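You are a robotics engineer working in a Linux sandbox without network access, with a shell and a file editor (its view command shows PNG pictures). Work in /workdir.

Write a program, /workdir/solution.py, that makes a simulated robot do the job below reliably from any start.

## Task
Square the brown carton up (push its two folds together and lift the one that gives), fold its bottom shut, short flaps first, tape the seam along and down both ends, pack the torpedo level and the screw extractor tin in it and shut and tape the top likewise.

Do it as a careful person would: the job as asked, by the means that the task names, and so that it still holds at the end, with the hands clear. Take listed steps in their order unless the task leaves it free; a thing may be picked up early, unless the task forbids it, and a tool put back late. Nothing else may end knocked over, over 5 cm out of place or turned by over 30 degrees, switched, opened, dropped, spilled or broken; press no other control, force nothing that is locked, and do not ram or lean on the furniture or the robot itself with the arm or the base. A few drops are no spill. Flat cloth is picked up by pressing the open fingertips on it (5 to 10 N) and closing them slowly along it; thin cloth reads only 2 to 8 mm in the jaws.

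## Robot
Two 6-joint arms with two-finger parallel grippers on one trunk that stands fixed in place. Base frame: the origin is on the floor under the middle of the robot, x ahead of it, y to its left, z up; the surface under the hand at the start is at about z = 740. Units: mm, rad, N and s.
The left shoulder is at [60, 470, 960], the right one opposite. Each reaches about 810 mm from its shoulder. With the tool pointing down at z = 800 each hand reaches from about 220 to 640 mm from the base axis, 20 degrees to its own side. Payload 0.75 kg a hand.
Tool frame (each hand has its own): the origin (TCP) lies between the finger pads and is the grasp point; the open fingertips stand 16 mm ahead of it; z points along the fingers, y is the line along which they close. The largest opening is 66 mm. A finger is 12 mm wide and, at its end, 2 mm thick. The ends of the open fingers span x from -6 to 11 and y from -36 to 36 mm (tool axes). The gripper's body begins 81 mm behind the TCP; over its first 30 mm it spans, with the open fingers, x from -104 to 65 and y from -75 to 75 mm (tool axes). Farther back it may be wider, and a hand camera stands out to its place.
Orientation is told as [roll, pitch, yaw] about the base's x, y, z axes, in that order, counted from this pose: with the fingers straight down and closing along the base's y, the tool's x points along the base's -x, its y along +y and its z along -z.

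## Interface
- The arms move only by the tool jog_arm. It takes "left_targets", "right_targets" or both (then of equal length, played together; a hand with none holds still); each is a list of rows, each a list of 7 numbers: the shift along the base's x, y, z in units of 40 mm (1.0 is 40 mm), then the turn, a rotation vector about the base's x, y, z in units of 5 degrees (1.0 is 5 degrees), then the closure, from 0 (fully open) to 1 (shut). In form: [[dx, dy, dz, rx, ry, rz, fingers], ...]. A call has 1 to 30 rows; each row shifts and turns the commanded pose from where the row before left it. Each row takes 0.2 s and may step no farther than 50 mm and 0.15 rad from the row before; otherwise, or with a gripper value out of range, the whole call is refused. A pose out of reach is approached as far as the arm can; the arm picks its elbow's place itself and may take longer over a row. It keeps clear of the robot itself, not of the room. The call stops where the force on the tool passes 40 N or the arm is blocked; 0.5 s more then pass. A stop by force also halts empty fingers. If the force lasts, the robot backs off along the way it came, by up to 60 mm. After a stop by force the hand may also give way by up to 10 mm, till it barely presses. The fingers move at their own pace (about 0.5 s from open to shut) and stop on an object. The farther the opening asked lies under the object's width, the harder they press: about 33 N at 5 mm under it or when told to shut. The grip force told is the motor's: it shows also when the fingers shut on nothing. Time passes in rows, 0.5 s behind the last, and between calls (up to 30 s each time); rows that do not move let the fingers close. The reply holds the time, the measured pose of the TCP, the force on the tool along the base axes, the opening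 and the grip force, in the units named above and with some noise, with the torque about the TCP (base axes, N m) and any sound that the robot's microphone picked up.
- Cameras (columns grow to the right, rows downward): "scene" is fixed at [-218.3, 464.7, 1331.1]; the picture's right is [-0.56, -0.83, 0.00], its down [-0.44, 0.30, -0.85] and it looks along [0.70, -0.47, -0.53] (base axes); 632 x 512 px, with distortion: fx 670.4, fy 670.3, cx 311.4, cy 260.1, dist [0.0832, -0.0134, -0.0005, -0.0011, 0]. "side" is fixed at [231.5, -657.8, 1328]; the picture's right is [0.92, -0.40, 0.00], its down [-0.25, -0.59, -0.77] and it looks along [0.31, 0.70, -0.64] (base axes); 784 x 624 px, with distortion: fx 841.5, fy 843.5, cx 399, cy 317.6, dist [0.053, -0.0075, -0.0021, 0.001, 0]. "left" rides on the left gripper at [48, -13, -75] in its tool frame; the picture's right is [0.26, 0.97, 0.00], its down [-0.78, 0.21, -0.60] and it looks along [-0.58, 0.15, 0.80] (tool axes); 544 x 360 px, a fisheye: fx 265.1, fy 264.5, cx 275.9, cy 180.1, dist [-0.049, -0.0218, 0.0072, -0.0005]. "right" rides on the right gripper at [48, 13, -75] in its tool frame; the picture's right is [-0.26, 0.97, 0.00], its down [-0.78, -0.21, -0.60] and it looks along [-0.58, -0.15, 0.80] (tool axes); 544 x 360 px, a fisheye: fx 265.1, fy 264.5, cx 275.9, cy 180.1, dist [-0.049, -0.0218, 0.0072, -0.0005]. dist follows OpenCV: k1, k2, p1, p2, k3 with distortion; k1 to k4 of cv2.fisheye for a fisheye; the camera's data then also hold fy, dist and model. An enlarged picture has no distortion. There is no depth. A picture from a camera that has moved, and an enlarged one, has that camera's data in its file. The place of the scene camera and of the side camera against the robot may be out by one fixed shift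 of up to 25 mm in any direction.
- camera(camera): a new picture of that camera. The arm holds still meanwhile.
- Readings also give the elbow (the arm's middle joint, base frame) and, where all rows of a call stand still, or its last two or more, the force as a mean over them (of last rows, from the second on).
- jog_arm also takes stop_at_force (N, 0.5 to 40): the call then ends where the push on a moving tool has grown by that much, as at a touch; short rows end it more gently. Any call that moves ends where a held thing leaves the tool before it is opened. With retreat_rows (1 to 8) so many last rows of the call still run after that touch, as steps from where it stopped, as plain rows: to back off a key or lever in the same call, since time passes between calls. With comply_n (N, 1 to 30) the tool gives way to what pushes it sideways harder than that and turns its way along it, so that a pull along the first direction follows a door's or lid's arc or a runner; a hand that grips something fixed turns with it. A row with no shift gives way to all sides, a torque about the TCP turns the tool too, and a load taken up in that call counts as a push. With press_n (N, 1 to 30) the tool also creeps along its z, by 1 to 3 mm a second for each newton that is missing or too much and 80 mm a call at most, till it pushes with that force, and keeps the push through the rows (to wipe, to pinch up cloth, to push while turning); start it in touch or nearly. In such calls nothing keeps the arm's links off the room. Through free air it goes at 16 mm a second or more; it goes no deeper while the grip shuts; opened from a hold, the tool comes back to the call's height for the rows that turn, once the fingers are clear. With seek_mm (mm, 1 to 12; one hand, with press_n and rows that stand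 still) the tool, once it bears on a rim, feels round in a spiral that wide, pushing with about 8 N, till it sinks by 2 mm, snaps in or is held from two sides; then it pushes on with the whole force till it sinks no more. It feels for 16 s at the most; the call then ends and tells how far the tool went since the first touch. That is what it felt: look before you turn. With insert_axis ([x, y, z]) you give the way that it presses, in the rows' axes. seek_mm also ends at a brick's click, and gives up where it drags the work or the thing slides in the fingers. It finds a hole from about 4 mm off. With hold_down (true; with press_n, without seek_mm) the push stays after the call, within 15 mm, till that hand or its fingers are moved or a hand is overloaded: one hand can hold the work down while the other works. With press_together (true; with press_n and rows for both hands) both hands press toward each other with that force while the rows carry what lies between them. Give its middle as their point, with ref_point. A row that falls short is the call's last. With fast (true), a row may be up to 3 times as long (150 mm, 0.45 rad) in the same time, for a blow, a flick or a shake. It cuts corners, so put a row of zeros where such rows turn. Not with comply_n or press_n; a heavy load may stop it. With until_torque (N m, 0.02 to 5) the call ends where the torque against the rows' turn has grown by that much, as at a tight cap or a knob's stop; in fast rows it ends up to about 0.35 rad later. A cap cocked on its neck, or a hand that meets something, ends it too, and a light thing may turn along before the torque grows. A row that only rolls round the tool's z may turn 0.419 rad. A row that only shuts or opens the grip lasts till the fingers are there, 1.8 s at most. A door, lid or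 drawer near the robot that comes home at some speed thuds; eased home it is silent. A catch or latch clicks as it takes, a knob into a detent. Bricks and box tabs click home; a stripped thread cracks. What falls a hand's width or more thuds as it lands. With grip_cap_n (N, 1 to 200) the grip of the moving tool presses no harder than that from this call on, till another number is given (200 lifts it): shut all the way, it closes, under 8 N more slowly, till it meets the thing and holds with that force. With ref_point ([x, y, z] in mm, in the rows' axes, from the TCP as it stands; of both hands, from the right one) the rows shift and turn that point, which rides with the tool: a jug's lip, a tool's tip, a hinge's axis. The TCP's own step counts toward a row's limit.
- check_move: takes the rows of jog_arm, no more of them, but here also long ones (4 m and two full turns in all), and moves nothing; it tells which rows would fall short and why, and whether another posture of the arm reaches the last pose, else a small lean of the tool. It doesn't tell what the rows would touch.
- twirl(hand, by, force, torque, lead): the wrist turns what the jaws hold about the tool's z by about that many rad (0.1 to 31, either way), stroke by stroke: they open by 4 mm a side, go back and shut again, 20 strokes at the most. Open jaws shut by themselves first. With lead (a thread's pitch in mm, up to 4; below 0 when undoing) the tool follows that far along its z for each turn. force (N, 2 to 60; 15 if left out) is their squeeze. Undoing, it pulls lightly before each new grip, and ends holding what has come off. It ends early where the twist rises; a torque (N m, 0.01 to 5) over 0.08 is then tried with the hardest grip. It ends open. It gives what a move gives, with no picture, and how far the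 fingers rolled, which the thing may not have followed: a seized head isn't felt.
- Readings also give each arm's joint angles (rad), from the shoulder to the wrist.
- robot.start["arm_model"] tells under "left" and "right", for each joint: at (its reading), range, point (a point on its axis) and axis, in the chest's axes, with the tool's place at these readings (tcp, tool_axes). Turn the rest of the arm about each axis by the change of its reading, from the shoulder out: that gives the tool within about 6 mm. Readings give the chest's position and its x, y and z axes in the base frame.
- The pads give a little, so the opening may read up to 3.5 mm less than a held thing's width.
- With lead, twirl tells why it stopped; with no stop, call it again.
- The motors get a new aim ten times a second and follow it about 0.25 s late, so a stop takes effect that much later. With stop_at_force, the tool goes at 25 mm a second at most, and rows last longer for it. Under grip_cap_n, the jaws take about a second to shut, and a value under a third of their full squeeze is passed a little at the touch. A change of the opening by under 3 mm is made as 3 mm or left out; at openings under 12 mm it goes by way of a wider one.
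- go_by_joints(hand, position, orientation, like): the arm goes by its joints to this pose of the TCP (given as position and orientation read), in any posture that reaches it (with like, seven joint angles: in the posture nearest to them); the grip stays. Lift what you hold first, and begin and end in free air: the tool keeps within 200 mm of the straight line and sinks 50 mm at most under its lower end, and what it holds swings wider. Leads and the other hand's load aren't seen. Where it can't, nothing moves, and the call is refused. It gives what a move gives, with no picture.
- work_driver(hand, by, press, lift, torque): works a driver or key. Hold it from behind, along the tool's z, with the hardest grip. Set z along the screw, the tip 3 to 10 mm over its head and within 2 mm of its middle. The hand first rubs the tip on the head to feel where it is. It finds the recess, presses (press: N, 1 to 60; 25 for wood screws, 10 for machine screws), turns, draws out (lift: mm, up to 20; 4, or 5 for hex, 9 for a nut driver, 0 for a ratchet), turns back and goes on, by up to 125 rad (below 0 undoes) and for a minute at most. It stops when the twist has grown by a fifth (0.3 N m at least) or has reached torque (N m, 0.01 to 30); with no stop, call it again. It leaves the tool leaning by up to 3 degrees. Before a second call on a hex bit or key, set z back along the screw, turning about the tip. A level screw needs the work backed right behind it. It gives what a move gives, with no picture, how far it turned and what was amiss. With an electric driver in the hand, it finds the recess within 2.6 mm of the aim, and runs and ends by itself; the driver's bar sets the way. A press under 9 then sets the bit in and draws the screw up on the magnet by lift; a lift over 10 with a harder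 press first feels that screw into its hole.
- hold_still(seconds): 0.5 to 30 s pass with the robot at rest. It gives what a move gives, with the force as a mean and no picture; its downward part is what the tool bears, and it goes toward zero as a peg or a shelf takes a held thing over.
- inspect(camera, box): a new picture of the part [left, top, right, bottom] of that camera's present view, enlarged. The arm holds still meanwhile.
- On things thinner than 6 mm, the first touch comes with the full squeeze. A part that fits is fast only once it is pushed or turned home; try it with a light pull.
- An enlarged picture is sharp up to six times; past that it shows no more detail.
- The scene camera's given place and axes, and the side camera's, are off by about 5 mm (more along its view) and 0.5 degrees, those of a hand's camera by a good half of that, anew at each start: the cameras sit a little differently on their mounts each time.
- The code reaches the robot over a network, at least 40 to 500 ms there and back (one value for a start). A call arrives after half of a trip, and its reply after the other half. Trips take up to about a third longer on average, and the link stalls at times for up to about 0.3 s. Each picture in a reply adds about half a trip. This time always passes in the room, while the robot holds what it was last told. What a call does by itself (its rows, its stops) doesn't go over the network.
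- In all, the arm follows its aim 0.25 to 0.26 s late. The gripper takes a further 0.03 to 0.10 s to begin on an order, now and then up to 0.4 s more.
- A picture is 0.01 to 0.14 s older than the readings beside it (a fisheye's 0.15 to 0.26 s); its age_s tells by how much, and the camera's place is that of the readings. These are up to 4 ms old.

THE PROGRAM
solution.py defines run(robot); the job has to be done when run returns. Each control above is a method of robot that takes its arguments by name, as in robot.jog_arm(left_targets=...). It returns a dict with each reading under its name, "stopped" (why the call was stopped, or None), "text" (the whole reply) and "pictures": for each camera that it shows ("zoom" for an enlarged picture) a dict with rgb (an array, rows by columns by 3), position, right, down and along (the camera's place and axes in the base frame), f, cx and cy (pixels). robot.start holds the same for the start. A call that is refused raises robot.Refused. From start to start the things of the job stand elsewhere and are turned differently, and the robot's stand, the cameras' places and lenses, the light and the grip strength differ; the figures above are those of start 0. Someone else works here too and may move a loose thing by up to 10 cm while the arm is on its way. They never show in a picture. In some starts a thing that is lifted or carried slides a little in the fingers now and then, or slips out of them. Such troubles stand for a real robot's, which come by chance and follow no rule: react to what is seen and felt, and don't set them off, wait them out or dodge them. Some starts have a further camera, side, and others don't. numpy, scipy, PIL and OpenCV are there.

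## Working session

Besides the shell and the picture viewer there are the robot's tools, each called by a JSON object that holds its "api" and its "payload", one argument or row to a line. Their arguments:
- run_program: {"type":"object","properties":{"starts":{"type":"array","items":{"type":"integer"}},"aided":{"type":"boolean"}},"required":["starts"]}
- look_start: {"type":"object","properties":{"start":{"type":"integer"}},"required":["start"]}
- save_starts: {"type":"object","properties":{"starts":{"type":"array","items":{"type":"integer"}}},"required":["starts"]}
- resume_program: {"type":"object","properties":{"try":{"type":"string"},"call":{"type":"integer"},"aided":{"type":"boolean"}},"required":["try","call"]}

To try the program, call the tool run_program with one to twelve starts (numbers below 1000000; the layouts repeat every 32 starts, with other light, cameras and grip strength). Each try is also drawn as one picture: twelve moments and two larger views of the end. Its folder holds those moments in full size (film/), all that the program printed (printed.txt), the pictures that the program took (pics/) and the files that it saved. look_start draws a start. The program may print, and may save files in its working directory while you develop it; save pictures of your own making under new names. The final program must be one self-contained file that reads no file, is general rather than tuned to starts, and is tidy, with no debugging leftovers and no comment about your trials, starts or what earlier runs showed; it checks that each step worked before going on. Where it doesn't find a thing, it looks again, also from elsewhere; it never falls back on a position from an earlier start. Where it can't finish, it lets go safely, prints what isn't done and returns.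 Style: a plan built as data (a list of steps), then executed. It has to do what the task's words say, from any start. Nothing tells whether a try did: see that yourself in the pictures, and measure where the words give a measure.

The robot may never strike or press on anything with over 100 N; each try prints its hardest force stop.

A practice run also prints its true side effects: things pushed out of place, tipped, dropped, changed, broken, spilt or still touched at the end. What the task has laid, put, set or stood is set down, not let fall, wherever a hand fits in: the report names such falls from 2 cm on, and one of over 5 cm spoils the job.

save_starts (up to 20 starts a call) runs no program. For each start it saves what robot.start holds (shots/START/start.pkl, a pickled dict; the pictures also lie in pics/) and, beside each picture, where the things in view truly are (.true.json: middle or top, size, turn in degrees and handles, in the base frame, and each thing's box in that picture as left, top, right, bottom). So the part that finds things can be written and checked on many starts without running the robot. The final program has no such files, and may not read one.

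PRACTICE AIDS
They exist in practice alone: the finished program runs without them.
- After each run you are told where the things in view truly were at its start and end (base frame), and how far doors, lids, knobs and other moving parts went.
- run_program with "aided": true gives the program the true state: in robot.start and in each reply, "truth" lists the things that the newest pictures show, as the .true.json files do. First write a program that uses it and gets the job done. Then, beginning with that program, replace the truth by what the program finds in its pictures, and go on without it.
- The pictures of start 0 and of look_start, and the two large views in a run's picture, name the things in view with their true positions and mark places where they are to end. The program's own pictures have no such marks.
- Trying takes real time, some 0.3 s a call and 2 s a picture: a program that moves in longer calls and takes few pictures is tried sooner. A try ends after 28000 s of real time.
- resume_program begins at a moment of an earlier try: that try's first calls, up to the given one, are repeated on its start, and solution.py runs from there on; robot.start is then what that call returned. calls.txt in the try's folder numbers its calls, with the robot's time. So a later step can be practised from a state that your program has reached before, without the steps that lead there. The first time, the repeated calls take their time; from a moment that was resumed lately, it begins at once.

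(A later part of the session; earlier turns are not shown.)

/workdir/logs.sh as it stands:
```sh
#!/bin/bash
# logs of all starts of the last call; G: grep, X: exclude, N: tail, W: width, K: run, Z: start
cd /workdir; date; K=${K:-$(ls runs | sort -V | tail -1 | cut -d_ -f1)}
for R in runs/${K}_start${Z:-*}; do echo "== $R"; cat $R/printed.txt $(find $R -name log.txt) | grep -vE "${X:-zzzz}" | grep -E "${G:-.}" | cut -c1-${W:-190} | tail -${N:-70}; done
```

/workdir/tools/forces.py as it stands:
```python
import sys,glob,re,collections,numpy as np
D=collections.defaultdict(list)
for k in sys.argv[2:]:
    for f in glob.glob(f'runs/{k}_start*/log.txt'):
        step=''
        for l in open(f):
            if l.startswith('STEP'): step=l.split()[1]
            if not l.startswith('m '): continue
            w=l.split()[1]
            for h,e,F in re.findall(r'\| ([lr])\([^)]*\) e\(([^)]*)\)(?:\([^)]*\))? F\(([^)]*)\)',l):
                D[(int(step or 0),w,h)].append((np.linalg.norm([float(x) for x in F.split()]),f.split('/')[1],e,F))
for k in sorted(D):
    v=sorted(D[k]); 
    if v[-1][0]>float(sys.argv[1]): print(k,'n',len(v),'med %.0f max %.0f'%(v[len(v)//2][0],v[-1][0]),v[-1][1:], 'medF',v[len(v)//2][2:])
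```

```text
truly, parts that move: brown carton left bottom flap turns from 90 (shut) to 0 (open) degrees: 0 at the start, 0 to 128.6 on the way, 70.7 at the end; brown carton front bottom flap turns from 90 (shut) to 0 (open) degrees: 0 at the start, -5.9 to 1.7 on the way, -0.3 at the end; brown carton left wall turns from 90 (shut) to 0 (open) degrees: 2 at the start, 2 to 135 on the way, 91.5 at the end; brown carton back bottom flap turns from 90 (shut) to 0 (open) degrees: 0 at the start, -1.5 to 16.2 on the way, 2.4 at the end; brown carton back wall turns from 90 (shut) to 0 (open) degrees: 178 at the start, 45 to 178 on the way, 88.5 at the end; brown carton right bottom flap turns from 90 (shut) to 0 (open) degrees: -0 at the start, -0 to 160.4 on the way, 89.1 at the end; brown carton left top flap turns from 90 (shut) to 0 (open) degrees: 0 at the start, 0 to 0 on the way, 0 at the end; brown carton front top flap turns from 90 (shut) to 0 (open) degrees: 0 at the start, -8.7 to 3.8 on the way, 0.1 at the end

start 16: the program ran to its end; ended at 864 s after 425 calls; force stops 0; side effects: none; picture: runs/087_start16/film.png
truly, at the start (base frame, mm): brown carton middle [441.0, -201.0, 742.0], turned -109.0 degrees; torpedo level middle [378.0, 178.0, 759.0], turned 112.0 degrees; brown carton inside top [399.0, -186.0, 828.0], turned -109.0 degrees; screw extractor tin middle [664.0, 112.0, 755.0], turned -4.0 degrees; brown carton back wall middle [386.0, -362.0, 752.0], turned to 178.0 degrees (shut 90.0, open 0.0); brown carton back bottom flap middle [297.0, -331.0, 752.0], turned to 0.0 degrees (shut 90.0, open 0.0); brown carton left wall middle [453.0, -168.0, 749.0], turned to 2.0 degrees (shut 90.0, open 0.0); brown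 carton back top flap middle [475.0, -392.0, 752.0], turned to 0.0 degrees (shut 90.0, open 0.0); brown carton front bottom flap middle [352.0, -171.0, 742.0], turned to 0.0 degrees (shut 90.0, open 0.0); brown carton front top flap middle [530.0, -231.0, 742.0], turned to 0.0 degrees (shut 90.0, open 0.0); brown carton left bottom flap middle [367.0, -139.0, 749.0], turned to 0.0 degrees (shut 90.0, open 0.0); brown carton left top flap middle [538.0, -197.0, 749.0], turned to 0.0 degrees (shut 90.0, open 0.0); leaflet middle [706.0, -253.0, 873.0], turned -103.0 degrees; red tape gun middle [450.0, -638.0, 769.0], turned 24.0 degrees
truly, at the end (base frame, mm): brown carton middle [443.0, -34.0, 792.0], turned -26.0 degrees; torpedo level middle [404.0, -82.0, 766.0], turned 154.0 degrees; brown carton inside top [405.0, -112.0, 748.0], turned -26.0 degrees; screw extractor tin middle [373.0, -134.0, 762.0], turned -25.0 degrees; brown carton back top flap middle [383.0, -150.0, 843.0], turned to 90.1 degrees (shut 90.0, open 0.0); brown carton back wall middle [364.0, -189.0, 792.0], turned to 88.8 degrees (shut 90.0, open 0.0); brown carton left top flap middle [332.0, -78.0, 839.0], turned to 90.0 degrees (shut 90.0, open 0.0); brown carton front top flap middle [424.0, -73.0, 843.0], turned to 90.3 degrees (shut 90.0, open 0.0); brown carton back bottom flap middle [383.0, -150.0, 742.0], turned to 90.0 degrees (shut 90.0, open 0.0); brown carton left wall middle [294.0, -58.0, 792.0], turned to 91.2 degrees (shut 90.0, open 0.0); brown carton left bottom flap middle [332.0, -78.0, 745.0], turned to 89.8 degrees (shut 90.0, open 0.0); brown carton front bottom flap middle [424.0, -73.0, 742.0], turned to 90.0 degrees (shut 90.0, open 0.0); leaflet middle [712.0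, -249.0, 873.0], turned -102.0 degrees; red tape gun middle [449.0, -639.0, 769.0], turned 25.0 degrees
truly, parts that move: brown carton back wall turns from 90 (shut) to 0 (open) degrees: 178 at the start, 45 to 178 on the way, 88.8 at the end; brown carton back bottom flap turns from 90 (shut) to 0 (open) degrees: 0 at the start, 0 to 90.3 on the way, 90 at the end; brown carton left wall turns from 90 (shut) to 0 (open) degrees: 2 at the start, 2 to 135 on the way, 91.2 at the end; brown carton back top flap turns from 90 (shut) to 0 (open) degrees: 0 at the start, -0.7 to 90.3 on the way, 90.1 at the end; brown carton front bottom flap turns from 90 (shut) to 0 (open) degrees: 0 at the start, 0 to 90.4 on the way, 90 at the end; brown carton front top flap turns from 90 (shut) to 0 (open) degrees: 0 at the start, -1.6 to 90.3 on the way, 90.3 at the end; brown carton left bottom flap turns from 90 (shut) to 0 (open) degrees: 0 at the start, 0 to 126.7 on the way, 89.8 at the end; brown carton left top flap turns from 90 (shut) to 0 (open) degrees: 0 at the start, 0 to 125.7 on the way, 90 at the end

start 17: the program ran to its end; ended at 752 s after 398 calls; force stops 0; side effects: none; picture: runs/087_start17/film.png
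truly, at the start (base frame, mm): brown carton middle [424.0, -177.0, 742.0], turned -106.0 degrees; torpedo level middle [433.0, 144.0, 759.0], turned -107.0 degrees; brown carton inside top [381.0, -165.0, 828.0], turned -106.0 degrees; screw extractor tin middle [291.0, 66.0, 755.0], turned 74.0 degrees; brown carton back wall middle [378.0, -340.0, 752.0], turned to 178.0 degrees (shut 90.0, open 0.0); brown carton back top flap middle [468.0, -366.0, 752.0], turned to 0.0 degrees (shut 90.0, open 0.0); brown carton right wall middle [368.0, -374.0, 745.0], turned to 2.0 degrees (shut 90.0, open 0.0); brown carton right top flap middle [455.0, -399.0, 745.0], turned to -0.0 degrees (shut 90.0, open 0.0); brown carton back bottom flap middle [288.0, -315.0, 752.0], turned to 0.0 degrees (shut 90.0, open 0.0); brown carton left bottom flap middle [347.0, -119.0, 749.0], turned to 0.0 degrees (shut 90.0, open 0.0); brown carton right bottom flap middle [282.0, -350.0, 745.0], turned to -0.0 degrees (shut 90.0, open 0.0); brown carton front top flap middle [514.0, -202.0, 742.0], turned to 0.0 degrees (shut 90.0, open 0.0); brown carton left wall middle [434.0, -143.0, 749.0], turned to 2.0 degrees (shut 90.0, open 0.0); brown carton left top flap middle [520.0, -168.0, 749.0], turned to 0.0 degrees (shut 90.0, open 0.0); brown carton front bottom flap middle [334.0, -151.0, 742.0], turned to 0.0 degrees (shut 90.0, open 0.0); red tape gun middle [409.0, -575.0, 769.0], turned 2.0 degrees
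truly, at the end (base frame, mm): brown carton middle [446.0, -34.0, 792.0], turned -26.0 degrees; torpedo level middle [408.0, -83.0, 766.0], turned -25.0 degrees; brown carton inside top [409.0, -113.0, 748.0], turned -26.0 degrees; screw extractor tin middle [379.0, -137.0, 762.0], turned -25.0 degrees; brown carton back top flap middle [385.0, -149.0, 843.0], turned to 90.1 degrees (shut 90.0, open 0.0); brown carton back wall middle [366.0, -188.0, 792.0], turned to 88.1 degrees (shut 90.0, open 0.0); brown carton left top flap middle [334.0, -79.0, 839.0], turned to 90.0 degrees (shut 90.0, open 0.0); brown carton front top flap middle [428.0, -73.0, 843.0], turned to 90.3 degrees (shut 90.0, open 0.0); brown carton back bottom flap middle [385.0, -149.0, 742.0], turned to 90.0 degrees (shut 90.0, open 0.0); red tape gun middle [411.0, -575.0, 769.0], turned 2.0 degrees; brown carton left wall middle [296.0, -59.0, 792.0], turned to 91.9 degrees (shut 90.0, open 0.0); brown carton left bottom flap middle [334.0, -79.0, 745.0], turned to 89.8 degrees (shut 90.0, open 0.0); brown carton front bottom flap middle [428.0, -73.0, 742.0], turned to 90.0 degrees (shut 90.0, open 0.0); leaflet middle [752.0, -205.0, 873.0], turned -95.0 degrees
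truly, parts that move: brown carton back wall turns from 90 (shut) to 0 (open) degrees: 178 at the start, 45 to 178 on the way, 88.1 at the end; brown carton back top flap turns from 90 (shut) to 0 (open) degrees: 0 at the start, -1 to 90.4 on the way, 90.1 at the end; brown carton right wall turns from 90 (shut) to 0 (open) degrees: 2 at the start, 2 to 135 on the way, 91.9 at the end; brown carton right top flap turns from 90 (shut) to 0 (open) degrees: -0 at the start, -0 to 161.2 on the way, 90 at the end; brown carton back bottom flap turns from 90 (shut) to 0 (open) degrees: 0 at the start, 0 to 90.3 on the way, 90 at the end; brown carton left bottom flap turns from 90 (shut) to 0 (open) degrees: 0 at the start, 0 to 123.2 on the way, 89.8 at the end; brown carton right bottom flap turns from 90 (shut) to 0 (open) degrees: -0 at the start, -0 to 163.5 on the way, 89.8 at the end; brown carton front top flap turns from 90 (shut) to 0 (open) degrees: 0 at the start, -1.5 to 90.3 on the way, 90.3 at the end

start 18: the program ran to its end; ended at 1282 s after 564 calls; force stops 0; side effects: none; picture: runs/087_start18/film.png
truly, at the start (base frame, mm): torpedo level middle [480.0, 122.0, 759.0], turned 180.0 degrees; brown carton inside top [384.0, -219.0, 828.0], turned -88.0 degrees; screw extractor tin middle [451.0, -19.0, 755.0], turned 116.0 degrees; brown carton back wall middle [436.0, -387.0, 752.0], turned to 178.0 degrees (shut 90.0, open 0.0); brown carton back bottom flap middle [342.0, -391.0, 752.0], turned to 0.0 degrees (shut 90.0, open 0.0); brown carton front bottom flap middle [335.0, -221.0, 742.0], turned to 0.0 degrees (shut 90.0, open 0.0); brown carton left bottom flap middle [338.0, -186.0, 749.0], turned to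 0.0 degrees (shut 90.0, open 0.0); brown carton left wall middle [427.0, -182.0, 749.0], turned to 2.0 degrees (shut 90.0, open 0.0); brown carton right bottom flap middle [348.0, -426.0, 745.0], turned to -0.0 degrees (shut 90.0, open 0.0); brown carton right wall middle [437.0, -422.0, 745.0], turned to 2.0 degrees (shut 90.0, open 0.0); brown carton back top flap middle [530.0, -383.0, 752.0], turned to 0.0 degrees (shut 90.0, open 0.0); brown carton front top flap middle [523.0, -213.0, 742.0], turned to 0.0 degrees (shut 90.0, open 0.0); brown carton left top flap middle [517.0, -178.0, 749.0], turned to 0.0 degrees (shut 90.0, open 0.0); brown carton right top flap middle [527.0, -418.0, 745.0], turned to -0.0 degrees (shut 90.0, open 0.0); red tape gun middle [513.0, -613.0, 769.0], turned 5.0 degrees
truly, at the end (base frame, mm): brown carton middle [450.0, -32.0, 792.0], turned -27.0 degrees; torpedo level middle [416.0, -81.0, 766.0], turned 155.0 degrees; screw extractor tin middle [387.0, -135.0, 762.0], turned 155.0 degrees; brown carton back top flap middle [397.0, -151.0, 843.0], turned to 90.1 degrees (shut 90.0, open 0.0); brown carton back wall middle [378.0, -190.0, 792.0], turned to 92.2 degrees (shut 90.0, open 0.0); brown carton right top flap middle [484.0, -147.0, 839.0], turned to 90.1 degrees (shut 90.0, open 0.0); brown carton left top flap middle [344.0, -74.0, 839.0], turned to 90.0 degrees (shut 90.0, open 0.0); brown carton front top flap middle [431.0, -70.0, 843.0], turned to 90.3 degrees (shut 90.0, open 0.0); brown carton right wall middle [523.0, -165.0, 792.0], turned to 87.8 degrees (shut 90.0, open 0.0); brown carton back bottom flap middle [397.0, -151.0, 742.0], turned to 90.0 degrees (shut 90.0, open 0.0); brown carton right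 bottom flap middle [484.0, -147.0, 745.0], turned to 89.8 degrees (shut 90.0, open 0.0); brown carton left wall middle [305.0, -57.0, 792.0], turned to 87.8 degrees (shut 90.0, open 0.0); brown carton left bottom flap middle [344.0, -74.0, 745.0], turned to 89.8 degrees (shut 90.0, open 0.0); brown carton front bottom flap middle [431.0, -70.0, 742.0], turned to 90.0 degrees (shut 90.0, open 0.0); red tape gun middle [510.0, -614.0, 769.0], turned 5.0 degrees
truly, parts that move: brown carton back wall turns from 90 (shut) to 0 (open) degrees: 178 at the start, 45 to 178 on the way, 92.2 at the end; brown carton back bottom flap turns from 90 (shut) to 0 (open) degrees: 0 at the start, 0 to 90.3 on the way, 90 at the end; brown carton front bottom flap turns from 90 (shut) to 0 (open) degrees: 0 at the start, 0 to 90.3 on the way, 90 at the end; brown carton left bottom flap turns from 90 (shut) to 0 (open) degrees: 0 at the start, 0 to 125 on the way, 89.8 at the end; brown carton left wall turns from 90 (shut) to 0 (open) degrees: 2 at the start, 2 to 135 on the way, 87.8 at the end; brown carton right bottom flap turns from 90 (shut) to 0 (open) degrees: -0 at the start, -0.1 to 160.7 on the way, 89.8 at the end; brown carton right wall turns from 90 (shut) to 0 (open) degrees: 2 at the start, 2 to 135 on the way, 87.8 at the end; brown carton back top flap turns from 90 (shut) to 0 (open) degrees: 0 at the start, -3 to 90.3 on the way, 90.1 at the end
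```

```bash
cd /workdir && G='TROUBLE|CHECK|END|CRASH|HALT|APART|Not done|Trouble in|limit|jump' X='^Trouble in.*(stopped in|slipped|seen|reach)' N=30 W=170 ./logs.sh; python3 tools/forces.py 34 087
```

```text
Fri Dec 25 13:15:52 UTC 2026
== runs/087_start1
  APART 412.8 -12.2
END t=735/831 troubles 0
== runs/087_start11
TROUBLE the fingers missed the screw extractor tin
Trouble in the step 'put the tin aside': the fingers missed the screw extractor tin
TROUBLE the screw extractor tin can't be gripped
Trouble in the step 'put the tin aside': the screw extractor tin can't be gripped
TROUBLE the screw extractor tin can't be gripped
Trouble in the step 'put the tin aside': the screw extractor tin can't be gripped
TROUBLE the screw extractor tin can't be gripped
Trouble in the step 'put the tin aside': the screw extractor tin can't be gripped
Not done: put the tin aside; put the level aside; slide the flat carton into reach; square the carton up; stand the carton bottom up; fold the bottom's short flaps; turn 
END t=829/740 troubles 4
== runs/087_start13
  APART 413.4 -11.5
CHECK FAILED
Trouble in the step 'pack the level': the check shows that it has not worked
m pack:6/take:15 #313 | l(437 9 855) e(18 0 41)(-3 -4 0) F(10 -14 7) w65 TEXT stopped in row 4 (left hand): the force on the tool passed its limit at 44 N (the readings a
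TROUBLE stopped in row 4 (left hand): the force on the tool passed its limit at 44 N (the readings are from after the stop); the
TROUBLE the torpedo level is nowhere to be seen
TROUBLE the torpedo level is nowhere to be seen
Not done: pack the level; fold the top's short flaps; turn the carton to tape its top; fold the top's long flaps; take the tape gun for the top; tape the top; lay the tap
END t=807/831 troubles 4
== runs/087_start15
  APART 411.6 -11.5
m tape:36 #177 | r(306 -66 1099) e(174 -136 29)(22 41 -2) F(3 5 2) w23 TEXT stopped in row 18 (left hand): the force on the tool passed its limit at 42 N (the readings ar
TROUBLE stopped in row 18 (left hand): the force on the tool passed its limit at 42 N (the readings are from after the stop); th
m swivel:2/stands_at:1 #198 | l(332 71 1015) e(-8 9 0)(1 3 0) F(-18 21 -8) w66 | r(287 -227 1038) e(1 -2 7) F(10 3 8) w65 WARN {'left beyond': 15, 'left limit': '(50 53 1
m swivel:2/stands_at:1 #201 | l(378 201 1070) e(-2 1 0) F(12 -5 4) w66 | r(379 -278 1067) e(-1 2 -3) F(-10 0 -4) w65 WARN {'left beyond': 6, 'left limit': '(49 47 28 20 1
m swivel:2/stands_at:1 #204 | l(335 82 984) e(-8 10 -4) F(-4 6 0) w66 | r(223 -214 1032) e(-1 -1 1) F(6 8 3) w65 WARN {'left beyond': 15, 'left limit': '(52 56 16 7 131 -
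m swivel:5 #205 | l(342 64 939) e(-61 91 2) F(1 5 25) w66 | r(234 -205 937) e(0 -1 0) F(-1 1 6) w65 WARN {'left beyond': 122, 'left limit': '(52 56 17 8 131 -73)'}
m swivel:6/clamp:1 #206 | l(347 56 937) e(-45 92 0)(-3 -2 1) F(0 1 2) w66 | r(242 -197 937) e(-3 -2 0) F(3 3 2) w65 TEXT stopped in row 12 (left hand): the force on the t
TROUBLE stopped in row 12 (left hand): the force on the tool passed its limit at 40 N (the readings are from after the stop); th
m let_go:10 #208 | l(341 68 962) e(-14 18 -18) F(10 -14 -2) w66 | r(232 -204 978) e(-1 0 -1) F(2 1 -8) w65 WARN {'left beyond': 25, 'left limit': '(53 57 16 7 126 -72)'}
m let_go:14 #209 | l(333 81 1016) e(-8 13 -4) F(8 -11 -1) w66 WARN {'left beyond': 21, 'left limit': '(53 53 16 8 131 -71)'}
m swivel:2/stands_at:1 #213 | l(335 82 981) e(-8 10 -7) F(-9 10 -3) w66 | r(224 -214 1032) e(-1 -1 1) F(6 9 5) w65 WARN {'left beyond': 15, 'left limit': '(52 56 16 7 131
m swivel:2/stands_at:1 #216 | l(323 68 973) e(-10 13 -12) F(18 -24 5) w66 | r(264 -273 1032) e(0 0 1) F(6 7 5) w65 WARN {'left beyond': 15, 'left limit': '(53 56 16 13 12
m swivel:5 #219 | l(331 44 926) e(-73 97 -11)(-3 -1 0) F(-1 5 10) w66 | r(273 -263 937) e(-2 -1 0) F(1 0 7) w65 WARN {'left beyond': 137, 'left limit': '(53 58 16 13 129 
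TROUBLE the carton is not between the hands
Trouble in the step 'turn the carton to tape its bottom': the carton is not between the hands
m let_go:10 #224 | l(317 44 938) e(-10 17 -23) F(13 -19 0) w66 | r(281 -254 983) e(2 2 0) F(0 2 -8) w65 WARN {'left beyond': 22, 'left limit': '(54 59 16 14 125 -59)'}
m let_go:14 #225 | l(302 64 1008) e(-15 20 -12) F(2 -2 -5) w66 WARN {'left beyond': 27, 'left limit': '(54 53 16 15 131 -57)'}
m swivel:2/stands_at:1 #229 | l(328 67 979) e(-7 10 -6) F(-7 11 -2) w66 | r(266 -274 1033) e(-1 -3 1) F(8 6 5) w65 WARN {'left beyond': 15, 'left limit': '(52 56 16 13 12
m swivel:5 #232 | l(313 30 921) e(-66 92 -16) F(1 2 14) w66 | r(275 -284 937) e(-2 0 0) F(0 0 7) w65 WARN {'left beyond': 125, 'left limit': '(52 57 16 15 128 -56)'}
TROUBLE the carton is not between the hands
Trouble in the step 'turn the carton to tape its bottom': the carton is not between the hands
m let_go:14 #238 | l(279 44 1008) e(-13 23 -12) F(5 -8 -3) w66 WARN {'left beyond': 32, 'left limit': '(58 54 16 17 130 -43)'}
m swivel:2/stands_at:1 #242 | l(311 51 981) e(-7 11 -8) F(-12 17 -4) w66 | r(268 -296 1033) e(-2 -1 2) F(9 5 5) w65 WARN {'left beyond': 15, 'left limit': '(54 56 16 16 1
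m swivel:5 #245 | l(311 25 918) e(-47 65 -19) F(4 -4 5) w66 | r(283 -274 936) e(-1 -1 -1) F(1 0 8) w65 WARN {'left beyond': 89, 'left limit': '(54 57 16 18 126 -46)'}
TROUBLE the carton is not between the hands
Trouble in the step 'turn the carton to tape its bottom': the carton is not between the hands
m let_go:14 #251 | l(284 37 1007) e(-13 22 -13) F(3 -4 -5) w66 WARN {'left beyond': 27, 'left limit': '(56 53 16 21 126 -39)'}
Not done: turn the carton to tape its bottom; fold the bottom's long flaps; take the tape gun for the bottom; tape the bottom; lay the tape gun down after the bottom; loo
END t=506/563 troubles 5
== runs/087_start16
  APART 411.7 -11.6
END t=864/875 troubles 0
== runs/087_start17
  APART 412.5 -10.7
END t=752/821 troubles 0
== runs/087_start18
  APART 413.3 -0.2
  APART 412.9 -9.6
CHECK FAILED
Trouble in the step 'look the bottom's tape over': the check shows that it has not worked
m fetch_gun:1/take:8 #242 | r(461 -598 846) e(-15 -3 3) F(11 -6 -6) w66 WARN {'right beyond': 8, 'right limit': '(13 46 27 41 126 -103)'}
CHECK FAILED
Trouble in the step 'look the bottom's tape over': the check shows that it has not worked
m fetch_gun:1/take:8 #314 | r(470 -598 846) e(-12 -5 3) F(7 -5 -7) w65 WARN {'right beyond': 8, 'right limit': '(14 45 28 41 126 -101)'}
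END t=1281/1292 troubles 2
== runs/087_start2
  APART 411.2 -1.5
  APART 411.9 -10.9
CHECK FAILED
Trouble in the step 'look the bottom's tape over': the check shows that it has not worked
m fetch_gun:1/take:8 #237 | r(469 -592 847) e(-8 4 4) F(11 -4 -5) w65 WARN {'right limit': '(10 42 35 39 126 -111)'}
END t=1048/1027 troubles 1
== runs/087_start4
  APART 412.0 -11.7
CHECK FAILED
Trouble in the step 'pack the tin': the check shows that it has not worked
CHECK FAILED
Trouble in the step 'pack the tin': the check shows that it has not worked
END t=816/898 troubles 2
== runs/087_start6
CHECK FAILED
  APART 413.6 -12.2
END t=889/904 troubles 1
== runs/087_start8
  APART 412.1 -11.5
m long_flaps:21 #167 | l(247 39 1014) e(0 2 1) F(0 -4 4) w66 | r(294 -201 1065) e(-3 -2 1) F(14 6 4) w0 WARN {'right limit': '(11 38 40 39 125 -111)'}
m long_flaps:30 #176 | r(480 -214 1041) e(-16 -2 -7) F(-10 -2 -4) w66 WARN {'right beyond': 20, 'right limit': '(18 53 16 43 126 -100)'}
END t=860/878 troubles 0
== runs/087_start9
  APART 411.5 -12.5
END t=917/921 troubles 0
(5, 'square:42', 'r') n 87 med 13 max 36 ('087_start18', '0 -20 -2', '-16 -28 17') medF ('-5 -1 8', '11 5 -5')
(6, 'stand:14', 'r') n 11 med 29 max 34 ('087_start18', '7 -9 4', '-10 -31 11') medF ('5 -3 3', '-9 -25 11')
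(6, 'stand:9/clamp:3', 'l') n 22 med 27 max 38 ('087_start17', '3 5 -2', '-12 35 9') medF ('3 3 0', '-6 25 7')
(8, 'swivel:9', 'l') n 33 med 32 max 35 ('087_start16', '0 -3 -2', '-19 29 -3') medF ('-3 -2 -2', '-17 27 -3')
(9, 'long_flaps:17', 'l') n 8 med 20 max 34 ('087_start18', '1 2 0', '0 -10 33') medF ('-1 3 1', '-2 -2 20')
(9, 'long_flaps:28', 'l') n 20 med 28 max 39 ('087_start17', '6 2 0', '6 -18 34') medF ('5 1 -1', '5 -7 27')
(11, 'tape:26', 'r') n 15 med 23 max 34 ('087_start13', '-19 24 14', '-25 -11 -21') medF ('-16 26 10', '-18 -7 -12')
(11, 'tape:35', 'l') n 28 med 24 max 36 ('087_start15', '1 -1 37', '-4 8 35') medF ('-4 -1 2', '12 -11 18')
(14, 'swivel:6/clamp:3', 'l') n 20 med 25 max 35 ('087_start2', '-7 -5 3', '-22 27 0') medF ('-6 -5 3', '-17 18 1')
(14, 'swivel:6/clamp:3', 'r') n 20 med 20 max 35 ('087_start17', '2 -5 -4', '34 7 5') medF ('2 -6 -4', '20 -4 0')
(15, 'turn_over:16', 'l') n 10 med 33 max 36 ('087_start17', '0 2 4', '-15 30 14') medF ('3 1 8', '-12 27 14')
(15, 'turn_over:16', 'r') n 10 med 33 max 37 ('087_start18', '-1 0 8', '-14 -30 16') medF ('5 -2 8', '-12 -27 15')
(17, 'pack:6/take:14', 'l') n 11 med 7 max 37 ('087_start13', '18 0 41', '14 -8 33') medF ('0 1 2', '2 -2 6')
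(18, 'short_flaps:6/clamp:3', 'l') n 18 med 26 max 38 ('087_start17', '1 4 1', '-14 33 12') medF ('0 2 0', '-9 23 8')
(19, 'swivel:9', 'l') n 27 med 33 max 36 ('087_start2', '2 0 -3', '-19 30 0') medF ('1 0 -4', '-18 28 0')
(20, 'long_flaps:28', 'l') n 18 med 25 max 36 ('087_start4', '11 6 -2', '8 -14 32') medF ('7 2 1', '8 -16 18')
```

```bash
cd /workdir && ls && wc -l src/*.py && cat mk.sh && cat logs.sh && cat tools/ctx.sh
```

```text
__pycache__
dev
final.py
last.sh
logs.sh
mk.sh
old
pics
runs
shots
solution.py
src
start0
tools
view
  301 src/a_arms.py
  340 src/b_sight.py
  360 src/c_things.py
  273 src/d_carton.py
  179 src/e_tape.py
   88 src/f_plan.py
  142 src/z_dev.py
 1683 total
#!/bin/bash
# usage: [R=run_start S=step] [LOOK="'tape',"] [PEEK=3,4] [STOP=n] [MT=n] mk.sh [extra.py]   (S: resume where that step first begins; prints the call)
cd /workdir
python3 - "$@" <<'PY'
import glob,os,sys,pickle,base64
E=os.environ.get; S=''; CALL=0
if E('R'):
    d=sorted(glob.glob(f"runs/{E('R')}*"))[-1]
    L=[l.split() for l in open(d+'/state.txt')]; L=[l for l in L if pickle.loads(base64.b64decode(l[1]))['index']==int(E('S'))][int(E('K','0'))]
    S=L[1]; CALL=L[0]; print('resume',d,'call',CALL)
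src=''.join(open(f).read() for f in sorted(glob.glob('src/[a-y]_*.py')))
open('final.py','w').write(src)
open('solution.py','w').write(src+open('src/z_dev.py').read()+f"CALL={CALL}\nSTATE='{S}'\nLOOK=[{E('LOOK','')}]\nPEEK=[{E('PEEK','')}]\nSTOP={E('STOP','99')}\nMAXTROUBLE={E('MT','3')}\n"+''.join(open(f).read() for f in sys.argv[1:]))
PY
python3 tools/names.py; date
#!/bin/bash
# logs of all starts of the last call; G: grep, X: exclude, N: tail, W: width, K: run, Z: start
cd /workdir; date; K=${K:-$(ls runs | sort -V | tail -1 | cut -d_ -f1)}
for R in runs/${K}_start${Z:-*}; do echo "== $R"; cat $R/printed.txt $(find $R -name log.txt) | grep -vE "${X:-zzzz}" | grep -E "${G:-.}" | cut -c1-${W:-190} | tail -${N:-70}; done
# ctx.sh run_start pattern before [after] [nth]
cd /workdir; grep -E -m${5:-1} -B${3:-8} -A${4:-1} "$2" runs/$1/log.txt | tail -$((${3:-8}+${4:-1}+1)) | sed -E 's/tilt 90 wall [0-9]+//; s/; the commanded.*//' | cut -c1-${W:-200}
```

```bash
cd /workdir && cat src/a_arms.py
```

```text
"""Erects the brown carton, packs the torpedo level and the screw extractor tin in it and tapes it shut.

The job is the list PLAN at the end of this file. Everything is found with the two hand cameras.
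"""
from collections import Counter, namedtuple
from contextlib import suppress
from copy import copy
from itertools import product

import cv2
import numpy as np
from scipy.ndimage import map_coordinates
from scipy.spatial.transform import Rotation

# ---------------------------------------------------------------- geometry
# Poses are 4 x 4 matrices; lengths are in mm and angles in degrees unless noted.


def at(x=0.0, y=0.0, z=0.0):
    pose = np.eye(4)
    pose[:3, 3] = x, y, z
    return pose


def turn(rotvec):
    pose = np.eye(4)
    pose[:3, :3] = cv2.Rodrigues(np.asarray(rotvec, float))[0]
    return pose


def rx(angle):
    return turn([np.radians(angle), 0, 0])


def ry(angle):
    return turn([0, np.radians(angle), 0])


def rz(angle):
    return turn([0, 0, np.radians(angle)])


def inv(pose):
    return np.linalg.inv(pose)


def place(pose):
    return pose[:3, 3]


def heading(pose):
    return np.degrees(np.arctan2(pose[1, 0], pose[0, 0]))


def carry(pose, points):
    return np.asarray(points, float) @ pose[:3, :3].T + pose[:3, 3]


def between(a, b):
    """Shift and rotation vector (rad), in base axes, that lead from pose a to pose b."""
    return place(b) - place(a), Rotation.from_matrix(b[:3, :3] @ a[:3, :3].T).as_rotvec()


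def blend(a, b, part):
    shift, rotvec = between(a, b)
    pose = turn(rotvec * part) @ a
    pose[:3, 3] = place(a) + shift * part
    return pose


def sind(angle):
    return np.sin(np.radians(angle))


def cosd(angle):
    return np.cos(np.radians(angle))


def norm(vector):
    return float(np.linalg.norm(vector))


def wrap(angle, period=360.0):
    return (angle + period / 2) % period - period / 2


# ---------------------------------------------------------------- arms

HANDS = ("left", "right")
SIDE = {"left": 1, "right": -1}
TABLE = 740.0
DOWN = np.diag([-1.0, 1.0, -1.0, 1.0])
TIPS = at(z=-16)  # pose of the fingertips -> pose of the TCP
UPPER_ARM, ELBOW_OFFSET, FOREARM, WRIST = np.hypot(300, 60), np.arctan2(60, 300), 300.0, 199.7
REACH = 590.0  # shoulder to wrist
LIMITS = np.array([[-3.05, 3.05], [-1.81, 1.22], [0.04, 3.10], [-3.05, 3.05], [-1.83, 2.19], [-3.05, 3.05]])
FRICTION = np.array([0.003, 0.014, 0.0083, 0, 0, 0])  # rad by which each joint trails its aim
STIFFNESS = np.array([150e3, 160e3, 230e3, 120e3, 120e3, 120e3])  # N mm / rad
MOST_FORCE = 33.0  # N in the readings, friction included; the robot stops at 40
RAISED = np.radians([0, -4, 82])  # the first three joints of an arm that has room to turn its wrist
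HOME = {hand: at(380, SIDE[hand] * 330, 1040) @ DOWN for hand in HANDS}


def shoulder(hand):
    return np.array([60.0, 470.0 * SIDE[hand], 960.0])


def stretch(hand, pose):
    return norm(carry(pose, [0, 0, -WRIST]) - shoulder(hand))


def joints_for(hand, pose, bend=1):
    """The six joint angles (rad) for a TCP pose; the sign of `bend` tells which way the wrist is bent."""
    wrist = carry(pose, [0, 0, -WRIST]) - shoulder(hand)
    span = np.clip(norm(wrist), 20.0, UPPER_ARM + FOREARM - 0.5)
    swing = np.arctan2(wrist[1], wrist[0])
    lift = (np.pi / 2 - np.arctan2(wrist[2], np.hypot(*wrist[:2]))
            - np.arccos((UPPER_ARM ** 2 + span ** 2 - FOREARM ** 2) / (2 * UPPER_ARM * span)))
    elbow = np.pi - np.arccos((UPPER_ARM ** 2 + FOREARM ** 2 - span ** 2) / (2 * UPPER_ARM * FOREARM))
    m = (turn([0, np.pi / 2 - lift - elbow, 0]) @ turn([0, 0, -swing]) @ pose @ ry(-90))[:3, :3]
    roll, pitch, spin = np.arctan2(m[1, 0], -m[2, 0]), np.arccos(np.clip(m[0, 0], -1, 1)), np.arctan2(m[0, 1], m[0, 2])
    sign, half = -SIDE[hand], np.pi * (bend < 0)
    return np.array([sign * swing, lift - ELBOW_OFFSET, elbow + ELBOW_OFFSET,
                     wrap(sign * roll + half, 2 * np.pi), pitch * np.cos(half), wrap(sign * spin + half, 2 * np.pi)])


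def links(hand, q):
    """Elbow, wrist and TCP pose for six joint angles."""
    sign = -SIDE[hand]
    base = at(*shoulder(hand)) @ turn([0, 0, sign * q[0]])
    elbow = base @ turn([0, q[1] + ELBOW_OFFSET, 0]) @ at(z=UPPER_ARM)
    wrist = elbow @ turn([0, q[2] - ELBOW_OFFSET - np.pi / 2, 0]) @ at(x=FOREARM)
    tool = wrist @ turn([sign * q[3], 0, 0]) @ turn([0, q[4], 0]) @ turn([sign * q[5], 0, 0]) @ ry(90) @ at(z=WRIST)
    return place(elbow), place(wrist), tool


def give(hand, q, force, point):
    """How far the joints' aims have to lie ahead for a point of the hand to push with this force."""
    if not np.any(force):
        return np.zeros(6)
    before = carry(links(hand, q)[2], point)
    return np.array([(carry(links(hand, q + nudge)[2], point) - before) @ force / 1e-4 for nudge in np.eye(6) * 1e-4]) / STIFFNESS


def slack(q):
    return float(np.minimum(q - LIMITS[:, 0], LIMITS[:, 1] - q).min())


def comfortable(hand, pose):
    q = joints_for(hand, pose)
    return stretch(hand, pose) < REACH - 4 and slack(q) > 0.15 and q[4] > 0.25


def closure(width):
    return 1 - min(width, 66) / 66


def downward(force):
    return np.array([0.0, 0.0, -force])


class Trouble(Exception):
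    """Something did not work."""


def require(condition, trouble):
    if not condition:
        raise Trouble(trouble)


class Arms:
    """Moves the hands along paths and makes up for the friction and the give of the soft joints."""

    def __init__(self, robot):
        self.robot = robot
        self.reply = robot.start
        self.heard = Counter()
        self.errors = {hand: np.zeros(12) for hand in HANDS}  # of the six joints' readings and of the camera's mount
        self.aim = {hand: self.pose(hand) for hand in HANDS}
        self.lead = {hand: np.zeros(6) for hand in HANDS}  # of the joints' aims, against friction
        self.push = {hand: np.zeros(3) for hand in HANDS}
        self.point = {hand: np.zeros(3) for hand in HANDS}  # that pushes, in the tool's axes
        self.grip = {hand: 0.0 for hand in HANDS}

    def joints(self, hand):
        return np.delete(self.reply[hand + "_joint angles"], 2)

    def pose(self, hand):
        pose = turn(Rotation.from_euler("xyz", self.reply[hand + "_orientation"]).as_rotvec()) @ DOWN
        pose[:3, 3] = self.reply[hand + "_position"]
        q = self.joints(hand)
        return links(hand, q + np.radians(self.errors[hand][:6]))[2] @ inv(links(hand, q)[2]) @ pose

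    def width(self, hand):
        return self.reply[hand + "_width"]

    def rows(self, hand, beats):
        """The rows of jog_arm for a list of (pose, closure, force)."""
        bend, zero = self.joints(hand)[4], np.radians(self.errors[hand][:6])

        def command(q):
            return links(hand, q + self.lead[hand] + give(hand, q, self.push[hand], self.point[hand]))[2]

        q = joints_for(hand, self.aim[hand], bend) - zero
        sent, rows = command(q), []
        for pose, self.grip[hand], self.push[hand] in beats:
            beyond = max(0.0, stretch(hand, pose) - REACH)
            self.aim[hand] = at(*(shoulder(hand) - carry(pose, [0, 0, -WRIST])) * beyond / (beyond + REACH)) @ pose
            before, q = q, joints_for(hand, self.aim[hand], bend) - zero
            self.lead[hand] = np.clip(self.lead[hand] + 5 * (q - before), -FRICTION, FRICTION)
            target = command(q)
            shift, rotvec = between(sent, target)
            part = min(1.0, 49 / max(norm(shift), 1e-6), 0.147 / max(norm(rotvec), 1e-6))
            sent = blend(sent, target, part)
            rows.append([round(float(v), 5) for v in (*shift * part / 40, *np.degrees(rotvec * part) / 5, self.grip[hand])])
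        return rows

    def jog(self, beats):
        try:
            self.reply = self.robot.jog_arm(**{hand + "_targets": self.rows(hand, part) for hand, part in beats.items()})
            stopped = self.reply["stopped"]
            self.heard.update(self.reply["text"].partition("heard: ")[2].split("\n")[0].split(", "))
        except self.robot.Refused as refusal:
            stopped = f"a move was refused ({refusal})"
        for hand in beats:
            if stopped or f"{hand} hand out of reach" in self.reply["text"]:
                self.aim[hand], self.lead[hand], self.push[hand] = self.pose(hand), np.zeros(6), np.zeros(3)
        require(not stopped, stopped)

    def move(self, paths, step=25.0, grip=None, push=None, touch=False, rest=0):
        """Play equally long lists of poses, one list a hand, with `step` mm a row at most and `rest` still rows.

        `grip` and `push` give, by hand, the closure and the force to end with. With `touch` the hands end against
        something and keep their aims; in free air the next move starts from where they have got to."""
        paths = {hand: [self.aim[hand], *(path if isinstance(path, list) else [path])] for hand, path in paths.items()}
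        spans = [[between(a, b) for a, b in zip(path, path[1:])] for path in paths.values()]
        counts = [int(np.ceil(max(max(norm(shift) / step, norm(rotvec) / min(0.115, step / 150), 0.1) for shift, rotvec in legs)))
                  for legs in zip(*spans)]
        total, beats = sum(counts), {}
        for hand, path in paths.items():
            poses = [blend(a, b, (k + 1) / count) for a, b, count in zip(path, path[1:], counts) for k in range(count)]
            more_grip = (grip or {}).get(hand, self.grip[hand]) - self.grip[hand]
            more_push = (push or {}).get(hand, np.zeros(3)) - self.push[hand]
            beats[hand] = [(pose, self.grip[hand] + more_grip * min(1, k / total), self.push[hand] + more_push * min(1, k / min(4, total + rest)))
                           for k, pose in enumerate(poses + path[-1:] * rest, 1)]
        for first in range(0, total + rest, 30):
            self.jog({hand: part[first:first + 30] for hand, part in beats.items()})
        for hand in paths:
            if not touch and not self.push[hand].any():
                self.aim[hand] = self.pose(hand)

    def press(self, forces):
        """Push where the hands are, with as much of these forces as the robot's limit allows. Returns that part."""
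        def readings():
            return np.array([self.reply[hand + "_force"] for hand in forces])

        def push(part):
            self.move({hand: self.aim[hand] for hand in forces}, push={hand: part * force for hand, force in forces.items()}, rest=2)

        before = readings()
        push(0.5)
        rise = 2 * (readings() - before)
        part = next((part for part in np.linspace(1, 0.5, 11) if np.linalg.norm(before + part * rise, axis=1).max() < MOST_FORCE), 0.5)
        push(part)
        return part

    def fingers(self, hand, width, touch=False):
        self.move({hand: self.aim[hand]}, grip={hand: closure(width)}, touch=touch, rest=2)

    def settle(self, targets, within=2.5):
        """Creep the hands onto their targets in free air."""
        for _ in range(2):
            off = {hand: pose for hand, pose in targets.items() if norm(place(self.pose(hand)) - place(pose)) > within}
            if off:
                self.move(off, step=10)

    def swing(self, targets, grip=None):
        """Go to the targets with the joints turning evenly."""
        ends = {hand: [joints_for(hand, pose, self.joints(hand)[4]) for pose in (self.aim[hand], target)] for hand, target in targets.items()}
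        for count in range(1, 200):
            paths = {hand: [links(hand, q)[2] for q in np.linspace(*pair, count + 1)] for hand, pair in ends.items()}
            legs = [between(a, b) for path in paths.values() for a, b in zip(path, path[1:])]
            if all(norm(shift) < 38 and norm(rotvec) < 0.11 for shift, rotvec in legs):
                break
        self.move({hand: path[1:] for hand, path in paths.items()}, step=40, grip=grip, rest=1)

    def travel(self, hand, target, grip=None, high=False):
        """Swing to the target, by way of the raised arm if told so or if the wrist has far to turn."""
        wrists = [joints_for(hand, pose, self.joints(hand)[4])[3:] for pose in (self.aim[hand], target)]
        if high or abs(wrists[0][0] - wrists[1][0]) > 1:
            for wrist in wrists:
                self.swing({hand: links(hand, np.r_[RAISED, wrist])[2]})
        self.swing({hand: target}, grip)

    def view(self, hand):
        view = View(self.robot.camera(camera=hand)["pictures"][hand], hand, self.joints(hand))
        view.pose = view.corrected(self.errors[hand])
        return view

    def views(self):
        return [self.view(hand) for hand in HANDS]
```

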